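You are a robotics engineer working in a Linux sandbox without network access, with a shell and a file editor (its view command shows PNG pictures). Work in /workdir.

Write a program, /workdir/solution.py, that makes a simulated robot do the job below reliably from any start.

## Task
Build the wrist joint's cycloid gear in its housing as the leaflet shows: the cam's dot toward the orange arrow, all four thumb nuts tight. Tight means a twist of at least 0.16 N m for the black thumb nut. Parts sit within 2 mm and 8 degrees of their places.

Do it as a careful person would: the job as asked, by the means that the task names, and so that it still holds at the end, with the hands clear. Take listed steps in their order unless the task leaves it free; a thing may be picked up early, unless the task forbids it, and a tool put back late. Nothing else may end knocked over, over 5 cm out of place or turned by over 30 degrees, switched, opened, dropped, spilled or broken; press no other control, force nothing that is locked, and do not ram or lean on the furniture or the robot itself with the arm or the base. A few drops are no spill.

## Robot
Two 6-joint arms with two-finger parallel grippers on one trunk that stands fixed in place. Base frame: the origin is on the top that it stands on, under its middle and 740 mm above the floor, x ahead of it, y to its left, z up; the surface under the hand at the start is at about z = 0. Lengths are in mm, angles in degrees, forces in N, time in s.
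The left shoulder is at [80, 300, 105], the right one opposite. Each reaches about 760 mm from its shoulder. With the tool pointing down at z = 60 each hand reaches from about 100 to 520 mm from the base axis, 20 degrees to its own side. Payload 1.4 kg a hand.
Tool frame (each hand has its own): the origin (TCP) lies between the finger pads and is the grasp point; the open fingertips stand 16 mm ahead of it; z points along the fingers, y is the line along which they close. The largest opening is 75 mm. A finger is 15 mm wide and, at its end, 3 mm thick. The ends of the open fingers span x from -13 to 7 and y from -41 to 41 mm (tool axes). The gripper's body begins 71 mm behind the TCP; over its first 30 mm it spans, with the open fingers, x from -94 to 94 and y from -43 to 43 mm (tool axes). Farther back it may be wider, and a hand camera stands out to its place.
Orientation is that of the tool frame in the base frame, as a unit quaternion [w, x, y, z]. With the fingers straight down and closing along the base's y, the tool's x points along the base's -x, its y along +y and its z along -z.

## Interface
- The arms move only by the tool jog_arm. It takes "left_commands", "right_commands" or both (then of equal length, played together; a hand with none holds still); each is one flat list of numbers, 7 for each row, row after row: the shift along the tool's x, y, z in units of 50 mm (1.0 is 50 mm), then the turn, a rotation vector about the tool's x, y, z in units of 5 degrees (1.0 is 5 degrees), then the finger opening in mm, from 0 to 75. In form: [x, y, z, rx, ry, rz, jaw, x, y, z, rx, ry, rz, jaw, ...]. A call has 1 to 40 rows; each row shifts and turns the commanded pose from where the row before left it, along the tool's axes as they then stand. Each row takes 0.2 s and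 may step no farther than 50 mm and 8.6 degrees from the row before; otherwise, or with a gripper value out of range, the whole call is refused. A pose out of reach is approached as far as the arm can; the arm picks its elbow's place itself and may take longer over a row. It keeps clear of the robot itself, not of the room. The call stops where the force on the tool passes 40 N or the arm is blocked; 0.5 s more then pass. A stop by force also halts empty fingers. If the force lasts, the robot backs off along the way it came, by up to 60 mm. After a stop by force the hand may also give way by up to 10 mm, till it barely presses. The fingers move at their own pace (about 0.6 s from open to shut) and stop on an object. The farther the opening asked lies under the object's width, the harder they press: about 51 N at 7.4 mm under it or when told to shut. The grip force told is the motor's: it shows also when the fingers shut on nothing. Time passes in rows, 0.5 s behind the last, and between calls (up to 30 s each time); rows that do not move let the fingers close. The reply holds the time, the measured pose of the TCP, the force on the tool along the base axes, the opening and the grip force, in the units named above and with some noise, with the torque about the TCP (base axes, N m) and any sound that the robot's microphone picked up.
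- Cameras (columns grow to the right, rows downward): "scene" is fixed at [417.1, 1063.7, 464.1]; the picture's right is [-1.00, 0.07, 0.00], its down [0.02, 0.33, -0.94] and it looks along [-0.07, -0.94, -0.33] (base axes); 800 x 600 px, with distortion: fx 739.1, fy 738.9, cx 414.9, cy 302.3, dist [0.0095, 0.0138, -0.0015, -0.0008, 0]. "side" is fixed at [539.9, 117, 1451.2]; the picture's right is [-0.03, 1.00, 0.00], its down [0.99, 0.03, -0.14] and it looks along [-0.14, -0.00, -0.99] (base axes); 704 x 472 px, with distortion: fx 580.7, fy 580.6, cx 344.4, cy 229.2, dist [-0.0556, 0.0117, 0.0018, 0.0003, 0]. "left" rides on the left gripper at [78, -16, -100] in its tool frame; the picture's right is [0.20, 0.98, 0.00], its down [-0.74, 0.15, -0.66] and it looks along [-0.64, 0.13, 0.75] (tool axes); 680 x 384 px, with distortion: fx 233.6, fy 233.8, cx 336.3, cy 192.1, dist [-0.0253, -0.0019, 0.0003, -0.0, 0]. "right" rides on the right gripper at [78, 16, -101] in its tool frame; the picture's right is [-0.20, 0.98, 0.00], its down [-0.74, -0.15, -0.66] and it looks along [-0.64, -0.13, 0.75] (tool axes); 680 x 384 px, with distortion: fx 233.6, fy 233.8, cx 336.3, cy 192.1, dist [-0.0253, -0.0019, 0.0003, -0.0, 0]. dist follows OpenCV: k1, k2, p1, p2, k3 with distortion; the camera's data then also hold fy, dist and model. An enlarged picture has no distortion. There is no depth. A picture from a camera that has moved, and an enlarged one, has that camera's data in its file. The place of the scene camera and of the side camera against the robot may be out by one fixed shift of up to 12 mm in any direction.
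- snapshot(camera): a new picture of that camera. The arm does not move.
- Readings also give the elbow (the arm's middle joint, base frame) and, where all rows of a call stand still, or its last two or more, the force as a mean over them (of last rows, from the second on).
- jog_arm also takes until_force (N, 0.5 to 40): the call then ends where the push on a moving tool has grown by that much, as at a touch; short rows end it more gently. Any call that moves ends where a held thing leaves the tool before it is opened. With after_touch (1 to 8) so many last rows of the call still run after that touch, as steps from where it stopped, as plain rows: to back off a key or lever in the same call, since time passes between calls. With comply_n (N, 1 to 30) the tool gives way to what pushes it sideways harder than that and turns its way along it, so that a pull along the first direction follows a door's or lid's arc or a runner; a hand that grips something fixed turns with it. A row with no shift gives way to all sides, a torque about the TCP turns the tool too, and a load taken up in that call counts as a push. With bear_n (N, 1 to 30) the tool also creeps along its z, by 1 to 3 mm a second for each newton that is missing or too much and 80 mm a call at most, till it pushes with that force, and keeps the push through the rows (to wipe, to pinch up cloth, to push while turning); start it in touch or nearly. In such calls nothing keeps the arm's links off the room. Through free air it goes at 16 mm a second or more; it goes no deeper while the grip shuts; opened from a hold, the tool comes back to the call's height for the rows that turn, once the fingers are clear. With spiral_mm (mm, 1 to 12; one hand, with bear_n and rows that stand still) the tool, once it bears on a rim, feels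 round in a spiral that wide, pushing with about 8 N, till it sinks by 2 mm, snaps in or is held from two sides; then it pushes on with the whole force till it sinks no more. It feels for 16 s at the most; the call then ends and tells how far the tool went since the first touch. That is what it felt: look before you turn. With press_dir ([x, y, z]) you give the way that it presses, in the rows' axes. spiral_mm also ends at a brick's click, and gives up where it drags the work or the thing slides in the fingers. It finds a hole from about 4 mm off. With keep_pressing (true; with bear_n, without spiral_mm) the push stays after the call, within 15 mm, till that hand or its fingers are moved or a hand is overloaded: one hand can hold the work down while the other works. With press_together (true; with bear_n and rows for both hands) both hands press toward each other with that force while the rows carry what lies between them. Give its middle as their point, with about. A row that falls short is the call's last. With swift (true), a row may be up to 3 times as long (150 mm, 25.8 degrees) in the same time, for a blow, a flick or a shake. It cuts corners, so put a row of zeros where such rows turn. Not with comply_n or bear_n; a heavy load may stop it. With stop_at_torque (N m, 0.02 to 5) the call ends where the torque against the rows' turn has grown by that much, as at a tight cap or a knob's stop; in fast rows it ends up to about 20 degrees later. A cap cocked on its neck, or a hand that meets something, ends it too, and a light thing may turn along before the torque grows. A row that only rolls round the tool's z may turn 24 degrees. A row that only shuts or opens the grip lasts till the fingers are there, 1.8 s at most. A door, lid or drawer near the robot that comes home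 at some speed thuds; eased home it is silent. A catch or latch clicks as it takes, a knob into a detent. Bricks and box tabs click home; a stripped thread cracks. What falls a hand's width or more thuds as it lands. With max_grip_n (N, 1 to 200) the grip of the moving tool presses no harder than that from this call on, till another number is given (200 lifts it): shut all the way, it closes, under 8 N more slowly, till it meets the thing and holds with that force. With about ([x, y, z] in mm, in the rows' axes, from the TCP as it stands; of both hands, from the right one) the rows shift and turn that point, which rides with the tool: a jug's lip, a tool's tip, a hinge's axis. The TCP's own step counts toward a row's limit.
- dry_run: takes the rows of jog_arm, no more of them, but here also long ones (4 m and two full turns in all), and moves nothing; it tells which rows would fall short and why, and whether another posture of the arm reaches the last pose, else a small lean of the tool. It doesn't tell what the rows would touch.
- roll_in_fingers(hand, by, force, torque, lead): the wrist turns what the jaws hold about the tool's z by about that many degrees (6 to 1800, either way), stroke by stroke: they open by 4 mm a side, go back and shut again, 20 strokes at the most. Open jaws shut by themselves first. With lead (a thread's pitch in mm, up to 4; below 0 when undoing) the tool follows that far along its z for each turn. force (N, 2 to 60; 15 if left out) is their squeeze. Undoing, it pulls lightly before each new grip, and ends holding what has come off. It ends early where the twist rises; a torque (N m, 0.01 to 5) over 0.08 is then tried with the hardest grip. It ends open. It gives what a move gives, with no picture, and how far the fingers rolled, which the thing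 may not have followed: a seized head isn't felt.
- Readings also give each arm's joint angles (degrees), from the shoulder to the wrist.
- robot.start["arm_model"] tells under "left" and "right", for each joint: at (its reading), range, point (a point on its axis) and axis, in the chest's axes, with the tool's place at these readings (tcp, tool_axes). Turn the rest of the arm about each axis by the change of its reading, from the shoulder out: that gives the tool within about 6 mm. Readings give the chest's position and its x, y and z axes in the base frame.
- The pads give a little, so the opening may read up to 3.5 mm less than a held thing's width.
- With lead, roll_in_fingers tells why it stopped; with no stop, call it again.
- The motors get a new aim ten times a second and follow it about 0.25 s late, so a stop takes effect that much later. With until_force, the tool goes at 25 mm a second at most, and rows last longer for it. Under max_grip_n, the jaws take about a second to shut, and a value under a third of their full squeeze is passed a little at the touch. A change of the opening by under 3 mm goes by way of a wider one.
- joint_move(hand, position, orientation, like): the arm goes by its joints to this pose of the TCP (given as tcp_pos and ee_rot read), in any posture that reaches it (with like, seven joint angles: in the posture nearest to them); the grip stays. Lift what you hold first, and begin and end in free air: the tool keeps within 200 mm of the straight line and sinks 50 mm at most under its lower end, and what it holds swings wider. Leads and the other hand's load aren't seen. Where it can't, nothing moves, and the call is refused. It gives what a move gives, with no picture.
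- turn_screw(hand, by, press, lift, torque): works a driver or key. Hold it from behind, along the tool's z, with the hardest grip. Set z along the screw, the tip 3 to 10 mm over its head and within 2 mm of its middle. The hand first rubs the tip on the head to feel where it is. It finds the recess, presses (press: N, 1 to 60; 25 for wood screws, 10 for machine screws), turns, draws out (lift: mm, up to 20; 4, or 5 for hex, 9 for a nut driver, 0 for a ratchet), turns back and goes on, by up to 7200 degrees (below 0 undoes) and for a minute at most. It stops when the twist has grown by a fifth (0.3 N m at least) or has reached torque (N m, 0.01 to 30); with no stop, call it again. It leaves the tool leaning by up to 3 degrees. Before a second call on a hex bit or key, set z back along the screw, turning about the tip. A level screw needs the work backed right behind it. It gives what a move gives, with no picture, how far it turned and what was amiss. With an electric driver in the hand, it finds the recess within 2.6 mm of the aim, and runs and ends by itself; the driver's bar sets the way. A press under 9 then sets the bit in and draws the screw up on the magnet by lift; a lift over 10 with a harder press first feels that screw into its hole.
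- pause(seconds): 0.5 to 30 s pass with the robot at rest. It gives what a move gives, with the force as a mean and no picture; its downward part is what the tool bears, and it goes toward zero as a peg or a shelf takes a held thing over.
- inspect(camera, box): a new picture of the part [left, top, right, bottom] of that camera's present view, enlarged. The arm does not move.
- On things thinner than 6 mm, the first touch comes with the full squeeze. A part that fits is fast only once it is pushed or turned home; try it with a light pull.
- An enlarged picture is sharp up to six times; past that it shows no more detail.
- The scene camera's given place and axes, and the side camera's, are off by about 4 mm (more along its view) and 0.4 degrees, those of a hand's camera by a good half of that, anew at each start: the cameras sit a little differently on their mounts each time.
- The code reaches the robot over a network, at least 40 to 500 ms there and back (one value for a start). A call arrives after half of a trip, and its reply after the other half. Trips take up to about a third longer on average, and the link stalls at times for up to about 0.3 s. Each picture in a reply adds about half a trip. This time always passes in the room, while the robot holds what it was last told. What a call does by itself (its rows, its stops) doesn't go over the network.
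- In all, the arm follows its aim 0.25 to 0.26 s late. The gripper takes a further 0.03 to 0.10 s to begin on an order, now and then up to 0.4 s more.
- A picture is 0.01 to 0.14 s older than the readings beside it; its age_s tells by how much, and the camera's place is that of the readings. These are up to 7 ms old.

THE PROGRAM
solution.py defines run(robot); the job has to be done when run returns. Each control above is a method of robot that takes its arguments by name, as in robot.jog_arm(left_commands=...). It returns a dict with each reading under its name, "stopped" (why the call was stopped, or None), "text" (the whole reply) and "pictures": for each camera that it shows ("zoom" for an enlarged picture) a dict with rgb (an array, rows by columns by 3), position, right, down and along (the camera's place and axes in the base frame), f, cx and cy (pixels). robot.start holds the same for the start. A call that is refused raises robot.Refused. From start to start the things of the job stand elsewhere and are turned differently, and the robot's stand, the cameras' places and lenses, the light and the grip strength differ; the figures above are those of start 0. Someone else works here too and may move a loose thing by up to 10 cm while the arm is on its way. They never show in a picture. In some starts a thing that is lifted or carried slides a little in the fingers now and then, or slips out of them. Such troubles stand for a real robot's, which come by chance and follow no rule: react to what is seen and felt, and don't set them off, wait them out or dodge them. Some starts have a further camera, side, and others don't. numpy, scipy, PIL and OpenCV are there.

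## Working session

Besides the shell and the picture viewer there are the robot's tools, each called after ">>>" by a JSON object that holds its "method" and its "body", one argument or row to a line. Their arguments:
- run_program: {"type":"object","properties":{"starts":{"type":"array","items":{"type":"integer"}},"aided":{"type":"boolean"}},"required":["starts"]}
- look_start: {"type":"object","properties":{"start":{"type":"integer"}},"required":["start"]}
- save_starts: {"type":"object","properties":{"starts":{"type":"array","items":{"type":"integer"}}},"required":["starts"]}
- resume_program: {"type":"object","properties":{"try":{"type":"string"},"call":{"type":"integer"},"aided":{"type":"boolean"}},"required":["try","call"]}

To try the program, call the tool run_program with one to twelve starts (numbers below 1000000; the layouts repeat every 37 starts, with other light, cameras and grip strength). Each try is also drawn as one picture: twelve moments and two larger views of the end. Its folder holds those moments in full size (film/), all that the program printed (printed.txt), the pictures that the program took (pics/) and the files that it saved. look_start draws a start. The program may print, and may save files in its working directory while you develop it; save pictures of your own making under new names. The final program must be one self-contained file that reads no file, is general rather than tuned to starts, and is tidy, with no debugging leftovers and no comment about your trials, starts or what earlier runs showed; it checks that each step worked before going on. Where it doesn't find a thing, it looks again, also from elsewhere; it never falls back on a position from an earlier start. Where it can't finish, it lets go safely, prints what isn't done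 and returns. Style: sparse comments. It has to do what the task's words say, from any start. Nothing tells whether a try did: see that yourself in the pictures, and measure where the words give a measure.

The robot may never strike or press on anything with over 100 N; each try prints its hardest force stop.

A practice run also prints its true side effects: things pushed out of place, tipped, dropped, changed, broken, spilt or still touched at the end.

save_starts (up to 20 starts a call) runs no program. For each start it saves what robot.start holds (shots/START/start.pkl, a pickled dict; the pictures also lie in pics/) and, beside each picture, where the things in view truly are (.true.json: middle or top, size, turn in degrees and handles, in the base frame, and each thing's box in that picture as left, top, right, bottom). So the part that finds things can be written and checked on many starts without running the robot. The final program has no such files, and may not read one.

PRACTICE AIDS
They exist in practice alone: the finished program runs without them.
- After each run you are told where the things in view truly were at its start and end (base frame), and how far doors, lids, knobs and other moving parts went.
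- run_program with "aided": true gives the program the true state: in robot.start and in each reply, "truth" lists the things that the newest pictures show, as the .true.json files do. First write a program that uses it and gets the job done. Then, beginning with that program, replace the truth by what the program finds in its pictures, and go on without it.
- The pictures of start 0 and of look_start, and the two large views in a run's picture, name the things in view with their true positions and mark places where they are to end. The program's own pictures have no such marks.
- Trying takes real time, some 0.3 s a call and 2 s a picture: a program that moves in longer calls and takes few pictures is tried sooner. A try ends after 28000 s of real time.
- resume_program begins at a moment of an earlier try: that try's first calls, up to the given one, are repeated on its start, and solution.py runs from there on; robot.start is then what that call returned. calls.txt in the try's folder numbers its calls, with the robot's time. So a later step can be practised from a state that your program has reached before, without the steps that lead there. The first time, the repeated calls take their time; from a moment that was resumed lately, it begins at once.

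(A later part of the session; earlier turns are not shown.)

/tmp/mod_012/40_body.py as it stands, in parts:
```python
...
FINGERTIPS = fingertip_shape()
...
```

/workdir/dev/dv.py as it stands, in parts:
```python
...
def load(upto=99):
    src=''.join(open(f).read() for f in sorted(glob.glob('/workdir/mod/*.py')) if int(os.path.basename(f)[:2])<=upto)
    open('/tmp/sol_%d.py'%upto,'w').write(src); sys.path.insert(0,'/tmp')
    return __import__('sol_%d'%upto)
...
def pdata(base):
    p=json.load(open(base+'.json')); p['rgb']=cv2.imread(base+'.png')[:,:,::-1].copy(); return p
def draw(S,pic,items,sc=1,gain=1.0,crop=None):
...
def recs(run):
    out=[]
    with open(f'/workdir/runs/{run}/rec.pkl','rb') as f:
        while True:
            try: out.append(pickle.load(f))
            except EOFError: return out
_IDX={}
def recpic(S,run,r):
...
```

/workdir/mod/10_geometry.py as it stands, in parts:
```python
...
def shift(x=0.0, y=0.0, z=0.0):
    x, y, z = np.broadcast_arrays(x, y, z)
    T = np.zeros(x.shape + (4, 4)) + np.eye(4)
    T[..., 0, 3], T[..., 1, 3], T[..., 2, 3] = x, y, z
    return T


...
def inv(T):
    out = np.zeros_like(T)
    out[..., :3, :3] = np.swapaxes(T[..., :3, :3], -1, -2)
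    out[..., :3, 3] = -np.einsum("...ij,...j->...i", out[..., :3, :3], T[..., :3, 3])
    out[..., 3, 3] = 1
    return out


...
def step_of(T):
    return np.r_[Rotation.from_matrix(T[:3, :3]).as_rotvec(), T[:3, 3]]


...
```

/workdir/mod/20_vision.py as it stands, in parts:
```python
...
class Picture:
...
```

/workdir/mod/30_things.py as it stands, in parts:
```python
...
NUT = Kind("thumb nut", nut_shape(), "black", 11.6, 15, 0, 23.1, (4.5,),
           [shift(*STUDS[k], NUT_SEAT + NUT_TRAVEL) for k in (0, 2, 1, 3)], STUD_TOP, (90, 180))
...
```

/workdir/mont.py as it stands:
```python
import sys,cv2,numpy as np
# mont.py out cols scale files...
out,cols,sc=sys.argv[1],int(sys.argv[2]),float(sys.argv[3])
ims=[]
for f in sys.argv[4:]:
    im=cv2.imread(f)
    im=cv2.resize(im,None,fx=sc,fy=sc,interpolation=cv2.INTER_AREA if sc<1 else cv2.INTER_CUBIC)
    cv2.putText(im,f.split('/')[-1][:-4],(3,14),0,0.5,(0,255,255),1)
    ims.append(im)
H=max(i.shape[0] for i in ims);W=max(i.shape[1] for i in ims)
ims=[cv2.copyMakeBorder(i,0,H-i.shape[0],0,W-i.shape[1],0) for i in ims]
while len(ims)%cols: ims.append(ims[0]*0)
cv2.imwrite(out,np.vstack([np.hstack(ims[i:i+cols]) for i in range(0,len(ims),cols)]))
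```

```bash
cd /workdir && grep -v "settle\|steer\|ident\|  hold" runs/013_start7/log.txt | cut -c1-150 | head -120
```

```text
   0.0    1 PLAN thumb nut 0 1.07 True 10.0
 703.7    3 blob white [ 300.45 -738.71    9.  ] 0.19 None
 703.7    3 sight thumb nut right q [-25.84  27.09  82.82  55.41   0.97   4.41] moved [ 0.    0.   -0.   -0.18  0.8   0.48] lag [-0.04  0.45 -0.61  0.
 711.7    3   at [0.4  0.95 0.73] lag [ 0.    0.23 -0.34  0.28  0.07 -0.22]
 713.3    3   width 21.6 [0.92 1.07 0.54]
 720.7    4 set thumb nut 0 right q [23.85 32.5  56.7  76.94 -0.1  -0.79] cost 0.0 aside [ 1.19 -0.45 -2.9 ]
 720.7    4   look 0.81 165 [-0.02  0.13  0.01 -1.44 -1.87 -0.77] 5
 720.7    4   miss [-0.13 -0.11 -0.46  1.94 -3.02 20.52] lag [ 0.18  0.11 -0.96  0.98  0.02 -0.24]
 724.8    5   look 0.9 173 [ 0.08 -0.14  0.12 -0.76 -0.08  0.27] 7
 724.8    5   miss [ 0.16 -0.11 -0.02  0.14 -0.72  7.12] lag [ 0.15 -0.23 -0.44  0.36  0.11  0.11]
 727.6    5     push -3.85 [-0.26  0.38  0.16 -0.93  0.62 -0.58] [1.5 0.3 2.2]
 728.7    5     push -4.5 [-0.25  0.37  0.05 -1.01  0.57 -0.68] [0.8 0.1 2.8]
 728.7    5 SEATED thumb nut 0 [-1.01  0.57 -0.68]
 732.9    5   look 0.85 144 [-0.01  0.03 -0.13  1.49  0.21 -0.52] 8
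 732.9    6   misfit thumb nut 0.91 85 9
 732.9    6 SITS thumb nut [-0.25 -0.39 -0.   -0.84  0.62 -0.49]
 732.9    6 PLAN thumb nut 1 5.64 False 10.0
 740.0    8 sight thumb nut right q [  4.2   56.37  45.79  28.83 -26.25 -24.54] moved [ 0.    0.    0.    1.47  2.54 -1.54] lag [-0.08  0.21 -0.37  0.
 747.0    8   at [3.16 0.26 1.84] lag [ 0.03 -0.46  0.26  0.27 -0.15  0.12]
 748.6    8   width 21.7 [3.91 1.72 1.56]
 764.7   13   put thumb nut [ 425.   -325.      2.92] 0.0 off [-0.47  0.04 -1.62]
 767.5   14 PLAN thumb nut 1 0.57 True 10.0
 771.6   17 blob black [ 390.19 -202.68    9.  ] 0.08 None
 771.6   19 blob black [ 506.36 -103.14    9.  ] 0.12 None
 771.6   20 sight thumb nut right q [-3.75 20.07 92.96 52.02 -0.6  -3.22] moved [ 0.    0.   -0.    0.34  1.83 -0.31] lag [-0.    0.23 -0.31  0.49  0.
 783.9   20   at [ 0.61 -0.59  0.68] lag [-0.15 -0.02 -0.26  0.24 -0.09 -0.22]
 784.9   20   width 21.9 [ 0.55 -0.85  0.42]
 792.2   20 set thumb nut 1 right q [35.88  1.54 97.1  67.08  0.42  1.12] cost 0.0 aside [-0.13 -0.82 -1.35]
 792.2   21   look 0.88 277 [-0.6   0.7   0.01 -2.12 -2.34 -0.09] 30
 792.2   21   miss [ 0.13 -1.01 -0.33  2.5  -0.19 20.25] lag [ 0.17  0.12 -0.49  0.42 -0.01 -0.16]
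 797.0   21   look 0.84 246 [-0.11  0.04 -0.27  1.49 -1.16  0.11] 32
 797.0   21   miss [ 0.24  0.06  0.19 -0.17  1.71  6.26] lag [-0.06 -0.44 -0.14  0.33 -0.13 -0.19]
 800.9   22   look 0.88 256 [-0.12  0.06 -0.22  1.22 -0.92 -0.  ] 34
 800.9   22   miss [ 0.2  -0.23 -0.18  1.05  0.25  7.69] lag [-0.09 -0.39 -0.14  0.66 -0.06 -0.2 ]
 803.4   22     push -3.85 [-0.16  0.23  0.05 -1.38  0.44 -1.03] [0.6 1.7 2.1]
 804.5   22     push -4.5 [-0.07  0.02 -0.06 -1.17  0.19 -1.09] [ 0.5 -0.1  2.4]
 804.5   22 SEATED thumb nut 0 [-1.17  0.19 -1.09]
 808.4   22   look 0.85 260 [-0.03  0.02  0.08 -0.4   0.47 -0.28] 35
 808.4   22   misfit thumb nut 0.93 85 36
 808.4   22 SITS thumb nut [ 0.37 -0.97 -0.   -0.43 -0.37 -0.84]
 808.4   23 PLAN thumb nut 2 1.15 True 10.0
 814.2   23 LOST thumb nut [ 583.77 -406.53    0.  ]
 814.2   23 LOST thumb nut [ 648.43 -376.52    0.  ]
 814.2   26 blob black [ 685.09 -431.42    9.  ] 2.93 None
 821.2   30 blob black [ 498.87 -390.67    9.  ] 0.84 None
 821.2   32 blob black [ 545.34 -366.15    9.  ] 0.81 None
 821.2   33 blob white [ 509.53 -146.39    9.  ] 0.18 None
 821.2   35 blob white [ 778.09 -441.32    9.  ] 0.59 None
 821.2   35 survey right [-10.62  24.97  51.05  82.33 -23.56 -27.72] ['thumb nut']
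 834.7   39 blob black [500.12 -80.7    9.  ] 0.1 None
 834.7   42 blob black [513.59 -97.38   9.  ] 0.11 None
 834.7   46 blob black [ 575.99 -402.5     9.  ] 0.35 thumb nut
 834.7   49 blob black [ 653.17 -364.36    9.  ] 0.15 None
 834.7   49 survey right [  0.71   4.38  79.63  68.01 -10.16  26.64] ['thumb nut']
 834.7   50 PLAN thumb nut 2 1.15 True 10.0
 853.8   50 LOST thumb nut [ 584.77 -401.81    0.  ]
 858.2   54 blob black [ 504.17 -363.76    9.  ] 0.73 None
 858.2   57 blob black [ 549.13 -335.38    9.  ] 0.7 None
 858.2   57 survey right [  1.43  28.65  60.37  57.82 -14.71  21.28] ['thumb nut']
 868.1   58 blob black [504.97 -90.88   9.  ] 1.17 None
 868.1   61 blob black [ 582.13 -400.35    9.  ] 1.03 thumb nut
 868.1   61 survey right [13.64 19.33 72.36 66.1  12.05 25.18] ['thumb nut']
 868.1   62 PLAN thumb nut 2 1.15 True 10.0
 877.0   62 LOST thumb nut [ 583.7  -401.36    0.  ]
 877.0   65 blob black [ 640.17 -421.1     9.  ] 2.12 None
 884.1   68 blob black [ 482.53 -372.75    9.  ] 0.82 None
 884.1   71 blob black [ 531.27 -342.36    9.  ] 0.21 None
 884.1   73 blob white [ 514.23 -144.24    9.  ] 0.11 None
 884.1   74 blob white [ 237.36 -696.27    9.  ] 0.59 None
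 884.1   74 survey right [-21.24   2.7   90.26  73.46 -17.09  17.2 ] ['thumb nut']
 898.4   79 blob black [ 581.14 -401.69    9.  ] 1.09 thumb nut
 898.4   82 blob black [ 643.46 -371.73    9.  ] 1.09 thumb nut
 898.4   87 blob black [ 710.23 -618.21    9.  ] 2.45 None
 898.4   90 blob black [ 782.91 -534.41    9.  ] 0.47 None
 898.4   90 survey right [  6.18  11.02  86.82  57.99 -13.72  -8.57] []
 898.4   91 PLAN thumb nut 2 1.15 True 10.0
 918.4   91 LOST thumb nut [ 582.96 -402.64    0.  ]
 918.4   91 LOST thumb nut [ 646.41 -372.57    0.  ]
 918.4   93 blob black [ 657.87 -426.61    9.  ] 2.49 None
 925.2   97 blob black [ 615.62 -369.17    9.  ] 1.09 None
 925.2  101 blob black [ 558.05 -396.88    9.  ] 1.16 None
 925.2  104 blob black [ 689.5  -562.86    9.  ] 0.14 None
 925.2  105 blob white [ 896.56 -388.03    9.  ] 0.08 None
 925.2  107 blob white [ 371.32 -794.74    9.  ] 0.22 None
 925.2  107 survey right [-26.33  33.87  49.27  77.   -28.05  22.3 ] ['thumb nut']
 943.3  108 blob black [ 583.76 -405.13    9.  ] 1.27 thumb nut
 943.3  111 blob black [ 646.58 -375.54    9.  ] 1.22 thumb nut
 943.3  112 blob white [ 458.07 -849.08    9.  ] 0.17 None
 943.3  112 survey right [-21.25  26.35  52.17  77.97 -13.03  -2.44] []
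 943.3  112 PLAN thumb nut 2 1.15 True 10.0
 952.1  112 LOST thumb nut [ 585.68 -405.17    0.  ]
 952.1  112 LOST thumb nut [ 650.   -375.17    0.  ]
 952.1  115 blob black [ 697.26 -433.52    9.  ] 3.27 None
 958.6  118 blob black [ 521.32 -390.31    9.  ] 0.49 None
 958.6  120 blob black [ 563.11 -365.33    9.  ] 0.74 None
 958.6  121 blob white [ 506.17 -132.12    9.  ] 0.18 None
 958.6  121 survey right [ -0.57  38.19  44.7   71.74  -0.87 -23.63] ['thumb nut']
 969.6  124 blob black [ 648.48 -373.86    9.  ] 1.33 thumb nut
 969.6  125 blob black [ 585.32 -403.82    9.  ] 1.26 thumb nut
 969.6  126 blob white [ 262.86 -728.14    9.  ] 0.38 None
 969.6  126 survey right [-15.31  19.32  59.51  77.1   -8.96  36.85] []
 969.6  127 PLAN thumb nut 2 1.15 True 10.0
 979.4  127 LOST thumb nut [ 651.06 -375.04    0.  ]
 979.4  127 LOST thumb nut [ 586.49 -404.89    0.  ]
 983.5  131 blob black [ 477.99 -401.46    9.  ] 0.76 None
 983.5  133 blob black [ 521.78 -379.88    9.  ] 0.72 None
 983.5  134 blob white [ 499.57 -161.7     9.  ] 0.17 None
 983.5  138 blob white [ 761.52 -371.58    9.  ] 0.24 None
 983.5  138 survey right [-18.11  12.9   76.05  68.71  -7.   -35.63] ['thumb nut']
 998.4  140 blob black [ 582.89 -405.2     9.  ] 1.23 thumb nut
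 998.4  140 survey right [ -2.    27.99  66.07  68.29  -0.41 -21.63] ['thumb nut']
 998.4  141 PLAN thumb nut 2 1.15 True 10.0
1003.7  141 LOST thumb nut [ 584.31 -404.94    0.  ]
1003.7  145 blob black [ 671.71 -428.67    9.  ] 2.78 None
1011.6  149 blob black [ 501.04 -395.14    9.  ] 0.82 None
1011.6  152 blob black [ 546.07 -371.47    9.  ] 0.79 None
1011.6  153 blob white [ 507.67 -144.71    9.  ] 0.18 None
1011.6  155 blob white [ 785.91 -386.37    9.  ] 0.35 None
1011.6  155 survey right [ -6.71  26.27  56.92  74.03   5.07 -21.11] ['thumb nut']
1026.1  160 blob black [ 388.59 -206.88    9.  ] 0.12 None
```

```bash
cd /workdir && sed -n '/808.4.*PLAN/,/821.2/p' runs/013_start7/log.txt | cut -c1-200 | head -20; grep -n " 81[0-5]\.[0-9] s" runs/013_start7/calls.txt; ls runs/013_start7/pics | grep -v zoom | grep png | head -8; cd dev; python3 - <<'EOF'
from dv import *
for r in recs('013_start7'):
    if r['what']=='move' and 808<r['t']<822: print(r['t'],np.degrees(r['path'][-1]),np.degrees(r['q']),len(r['path']))
EOF
```

```text
 808.4   23 PLAN thumb nut 2 1.15 True 10.0
 814.2   23 LOST thumb nut [ 583.77 -406.53    0.  ]
 814.2   23 LOST thumb nut [ 648.43 -376.52    0.  ]
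 814.2   24   ident cam 0 0.53 120 [ 676.83 -428.82    1.13] -178.85 37
 814.2   24   ident thumb nut 0 0.45 100 [ 675.03 -428.31   -3.08] -0.0 38
 814.2   25   ident cam 90 0.55 121 [ 682.01 -428.01    9.08] 141.69 39
 814.2   25   ident thumb nut 90 0.54 130 [ 664.19 -425.13    7.24] -16.51 40
 814.2   26   ident cam 180 0.57 109 [ 675.47 -428.39   19.3 ] 0.0 41
 814.2   26   ident thumb nut 180 0.49 122 [ 665.69 -421.8    15.29] 0.0 42
 814.2   26 blob black [ 685.09 -431.42    9.  ] 2.93 None
 821.2   27   ident cam 0 0.4 120 [ 513.33 -393.26    0.3 ] -24.21 43
671:671 811.1 s jog_arm
672:672 814.2 s jog_arm
673:673 814.4 s snapshot
674:674 814.9 s inspect
629_left.png
630_right.png
633_right.png
664_right.png
676_right.png
686_right.png
724_right.png
728_right.png
808.4 [35.55  2.36 92.91 71.38 -0.37  0.86] [35.57  2.4  93.17 71.13 -0.34  0.93] 3
811.1 [-10. -35.  70.  75.   0.   0.] [ -6.7 -35.   70.2  74.8   3.4   1.1] 1
814.2 [-11.55  60.27  26.03  71.13  -0.4   -1.3 ] [-11.56  59.4   26.67  70.16  -0.4   -1.51] 12
819.1 [-10. -35.  70.  75.   0.   0.] [ -6.7 -35.   70.2  74.8   3.3   1.1] 1
821.2 [-10.62  24.97  51.05  82.33 -23.56 -27.72] [-10.54  25.97  50.36  83.17 -23.07 -27.58] 7
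```

```bash
cd /workdir/dev; python3 - <<'EOF'
from dv import *
for run in ('012_start7','013_start7','012_start0','012_start6','012_start2'):
  k=0
  for r in recs(run):
    if r['what']=='move' and abs(np.degrees(r['path'][-1])[1:4]-[-35,70,75]).max()<.1 and k<5: k+=1; print(run,r['arm'],r['t'],np.degrees(r['path'][-1]-r['q']),len(r['path']))
EOF
cd ..; python3 mont.py v/a.png 2 1 runs/013_start7/pics/676_right.png runs/013_start7/ov_037*; ls runs/013_start7/pics | sed -n '/67[0-9]_/p' | tr '\n' ' '
```

```text
012_start7 left 2.7 [ 1.26  0.07 -0.48 -0.06  1.21  0.35] 10
012_start7 right 6.1 [ 1.21 -0.84  1.12 -0.63  1.05  0.26] 13
012_start7 left 11.0 [ 0.9  0.2 -0.2 -0.3  0.8  0.1] 8
012_start7 right 58.4 [ 0.19 -0.04 -0.05 -0.12 -0.13  0.21] 15
012_start7 left 109.7 [ 2.11  0.45 -0.59  0.18  2.17  0.78] 13
013_start7 left 700.4 [-3.53 -0.11 -0.06  0.11 -3.61 -1.23] 1
013_start7 left 717.7 [-3.53 -0.11 -0.06  0.11 -3.61 -1.23] 1
013_start7 left 735.9 [-3.3  0.  -0.2  0.2 -3.4 -1.1] 1
013_start7 left 757.4 [-3.3  0.  -0.2  0.2 -3.4 -1.1] 1
013_start7 left 769.5 [-3.3  0.  -0.2  0.2 -3.4 -1.1] 1
012_start0 left 3.4 [-0.35 -0.15  0.05 -0.08 -0.56 -0.03] 13
012_start0 right 6.2 [-0.61 -0.1  -0.13 -0.11 -0.4  -0.41] 10
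012_start0 left 55.5 [ 0.29  0.14 -0.63  0.27  0.09 -0.13] 20
012_start0 right 109.7 [-1.44 -0.25  0.13  0.2  -1.04 -0.63] 15
012_start0 left 126.7 [-0.74 -0.02  0.12 -0.14 -1.28 -0.49] 10
012_start6 left 3.4 [ 1.8   0.12 -0.16 -0.1   1.39  0.61] 13
012_start6 right 5.9 [ 2.16  0.31 -0.79  0.09  1.86  1.07] 10
012_start6 left 42.6 [-0.25 -0.25  0.48 -0.58 -0.31  0.04] 9
012_start6 right 91.5 [-1.   0.1 -0.2  0.1 -1.3 -0.5] 10
012_start6 left 103.9 [-1.17  0.12 -0.42  0.25 -1.46 -0.51] 10
012_start2 left 3.3 [-1.31 -0.38  0.9  -0.73 -0.8  -0.41] 13
012_start2 right 6.6 [ 2.03  0.35 -0.19 -0.27  2.42  0.42] 13
012_start2 left 19.2 [-0.4   0.13 -0.64  0.22  0.02 -0.34] 8
012_start2 right 63.8 [-0.1 -0.5  0.7 -0.4  0.6 -0.2] 14
012_start2 left 123.4 [-1.69  0.01 -0.28 -0.03 -1.79 -0.65] 12
675_zoom.json 675_zoom.png 676_right.json 676_right.png 679_zoom.json 679_zoom.png 
```

View /workdir/v/a.png

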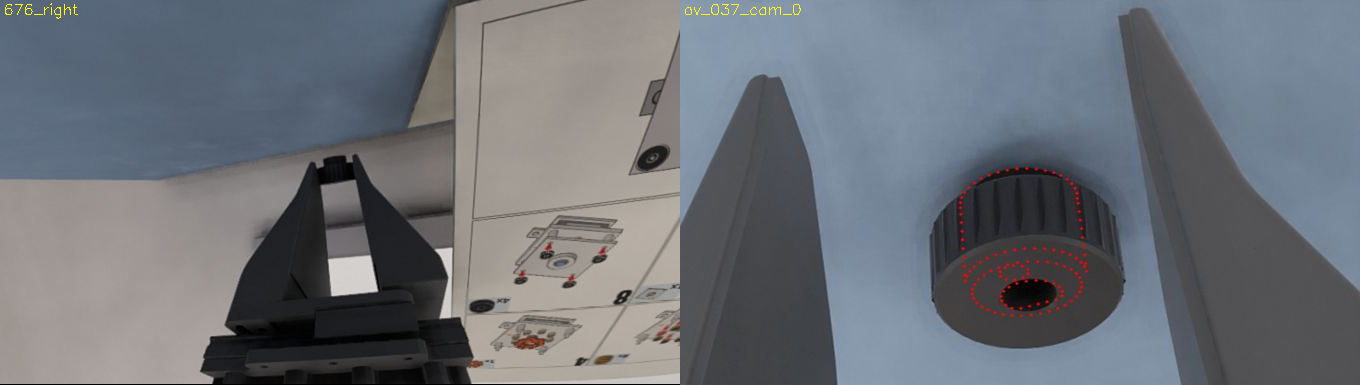

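```bash
cd /workdir/dev; python3 - <<'EOF'
from dv import *
S=load(99); from sol_99 import *
run='013_start7'
for r in recs(run):
    if r['what']=='show' and r['n'] in (2,37):
        p=recpic(S,run,r); print(r['n'],r['t'],'place',r['place'][:3,3],'told',p.told[:3,3],p.f,p.K[:2,2],np.degrees(step_of(inv(p.told)@r['place'])[:3]), (r['place']@r['mount'])[:3,3]); 
        print(_f:=[k for k in (json.load(open(__import__('dv')._IDX[run][r['key']]+'.json')).items())])
EOF
cd ..; grep -n "^67[0-4] " runs/013_start7/calls.txt; sed -n '/^ 703.7/p' runs/013_start7/log.txt | cut -c1-200
```

```text
2 703.7 place [ 341.23 -409.44  147.63] told [ 350.3 -413.2  147. ] 1176.1 [346.5 524.3] [ 4.63 -0.71 -1.24] [ 413.35 -470.84   63.58]
[('position', [350.3, -413.2, 147.0]), ('right', [0.6641, 0.7457, 0.054]), ('down', [0.3951, -0.4113, 0.8214]), ('along', [0.6347, -0.5241, -0.5678]), ('f', 1176.1), ('cx', 346.5), ('cy', 524.3), ('age_s', 0.052)]
37 814.2 place [ 474.02 -370.44  136.77] told [ 484.1 -372.3  138.8] 1401.1 [284.3 247.2] [ 4.74 -0.42 -0.84] [ 574.02 -404.87   67.12]
[('position', [484.1, -372.3, 138.8]), ('right', [0.3555, 0.9316, 0.0748]), ('down', [0.391, -0.2209, 0.8936]), ('along', [0.849, -0.2884, -0.4427]), ('f', 1401.1), ('cx', 284.3), ('cy', 247.2), ('age_s', 0.053)]
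670:670 809.1 s inspect
671:671 811.1 s jog_arm
672:672 814.2 s jog_arm
673:673 814.4 s snapshot
674:674 814.9 s inspect
 703.7    3   ident cover 0 0.38 136 [ 246.96 -740.16   -0.45] 45.38 1
 703.7    3 blob white [ 300.45 -738.71    9.  ] 0.19 None
 703.7    3   ident thumb nut 0 0.96 85 [ 418.88 -473.04    0.48] -0.0 2
 703.7    3 sight thumb nut right q [-25.84  27.09  82.82  55.41   0.97   4.41] moved [ 0.    0.   -0.   -0.18  0.8   0.48] lag [-0.04  0.45 -0.61  0.29 -0.2  -0.18]
```

```bash
cd /workdir/dev; python3 - <<'EOF'
from dv import *
import dv
S=load(99); from sol_99 import *
run='013_start7'
r=[r for r in recs(run) if r['what']=='show' and r['n']==37][0]; p=recpic(S,run,r); f=dv._IDX[run][r['key']]; print(f)
n=int(os.path.basename(f)[:3]); g=[x for x in sorted(glob.glob(f'/workdir/runs/{run}/pics/*right.png')) if int(os.path.basename(x)[:3])<n][-1]; print(g)
w=Picture(pdata(g[:-4])); print(w.told[:3,3]); w.place=r['place']
im=draw(S,w,[(NUT.shape,shift(584,-406)),(NUT.shape,shift(648,-376)),(FINGERTIPS,r['place']@r['mount'])],2)
cv2.imwrite('../v/a.png',im)
EOF
```

```text
/workdir/runs/013_start7/pics/725_zoom
/workdir/runs/013_start7/pics/724_right.png
[ 485.8 -372.7  143.5]
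```

```bash
cd /workdir && ls && wc -l mod/*.py dev/*.py
```

```text
Hs.pkl
__pycache__
build.sh
calib.pkl
dev
e1.py
e2.py
e3.py
e4.py
e5.py
geo1.py
geo2.py
geo3.py
geo4.py
lay.py
mod
mont.py
montage.py
pics
runs
shots
solution.py
src
start0
t1.py
t2.py
t3.py
t4.py
v
    99 mod/10_geometry.py
    19 mod/15_dev.py
   257 mod/20_vision.py
   180 mod/30_things.py
   116 mod/40_body.py
   210 mod/45_arm.py
    68 mod/50_sight.py
   131 mod/60_room.py
   350 mod/70_eyes.py
   175 mod/75_plan.py
   203 mod/80_hands.py
   178 mod/85_fitting.py
    98 mod/90_job.py
    25 dev/col.py
    18 dev/cov.py
    25 dev/dimfit.py
    65 dev/dims.py
    44 dev/dims2.py
    48 dev/dv.py
    14 dev/env.py
    14 dev/env2.py
     8 dev/fing.py
    29 dev/fing2.py
    16 dev/gt.py
    16 dev/hf.py
    15 dev/inhand.py
    22 dev/lag.py
    15 dev/lag2.py
    14 dev/lag3.py
    25 dev/plan.py
     8 dev/plan2.py
     9 dev/plan3.py
    20 dev/safe.py
    32 dev/sag.py
    34 dev/sag2.py
    25 dev/wall.py
    16 dev/x_lib.py
    59 dev/x_main.py
     5 dev/x_survey.py
     8 dev/x_t.py
  2713 total
```

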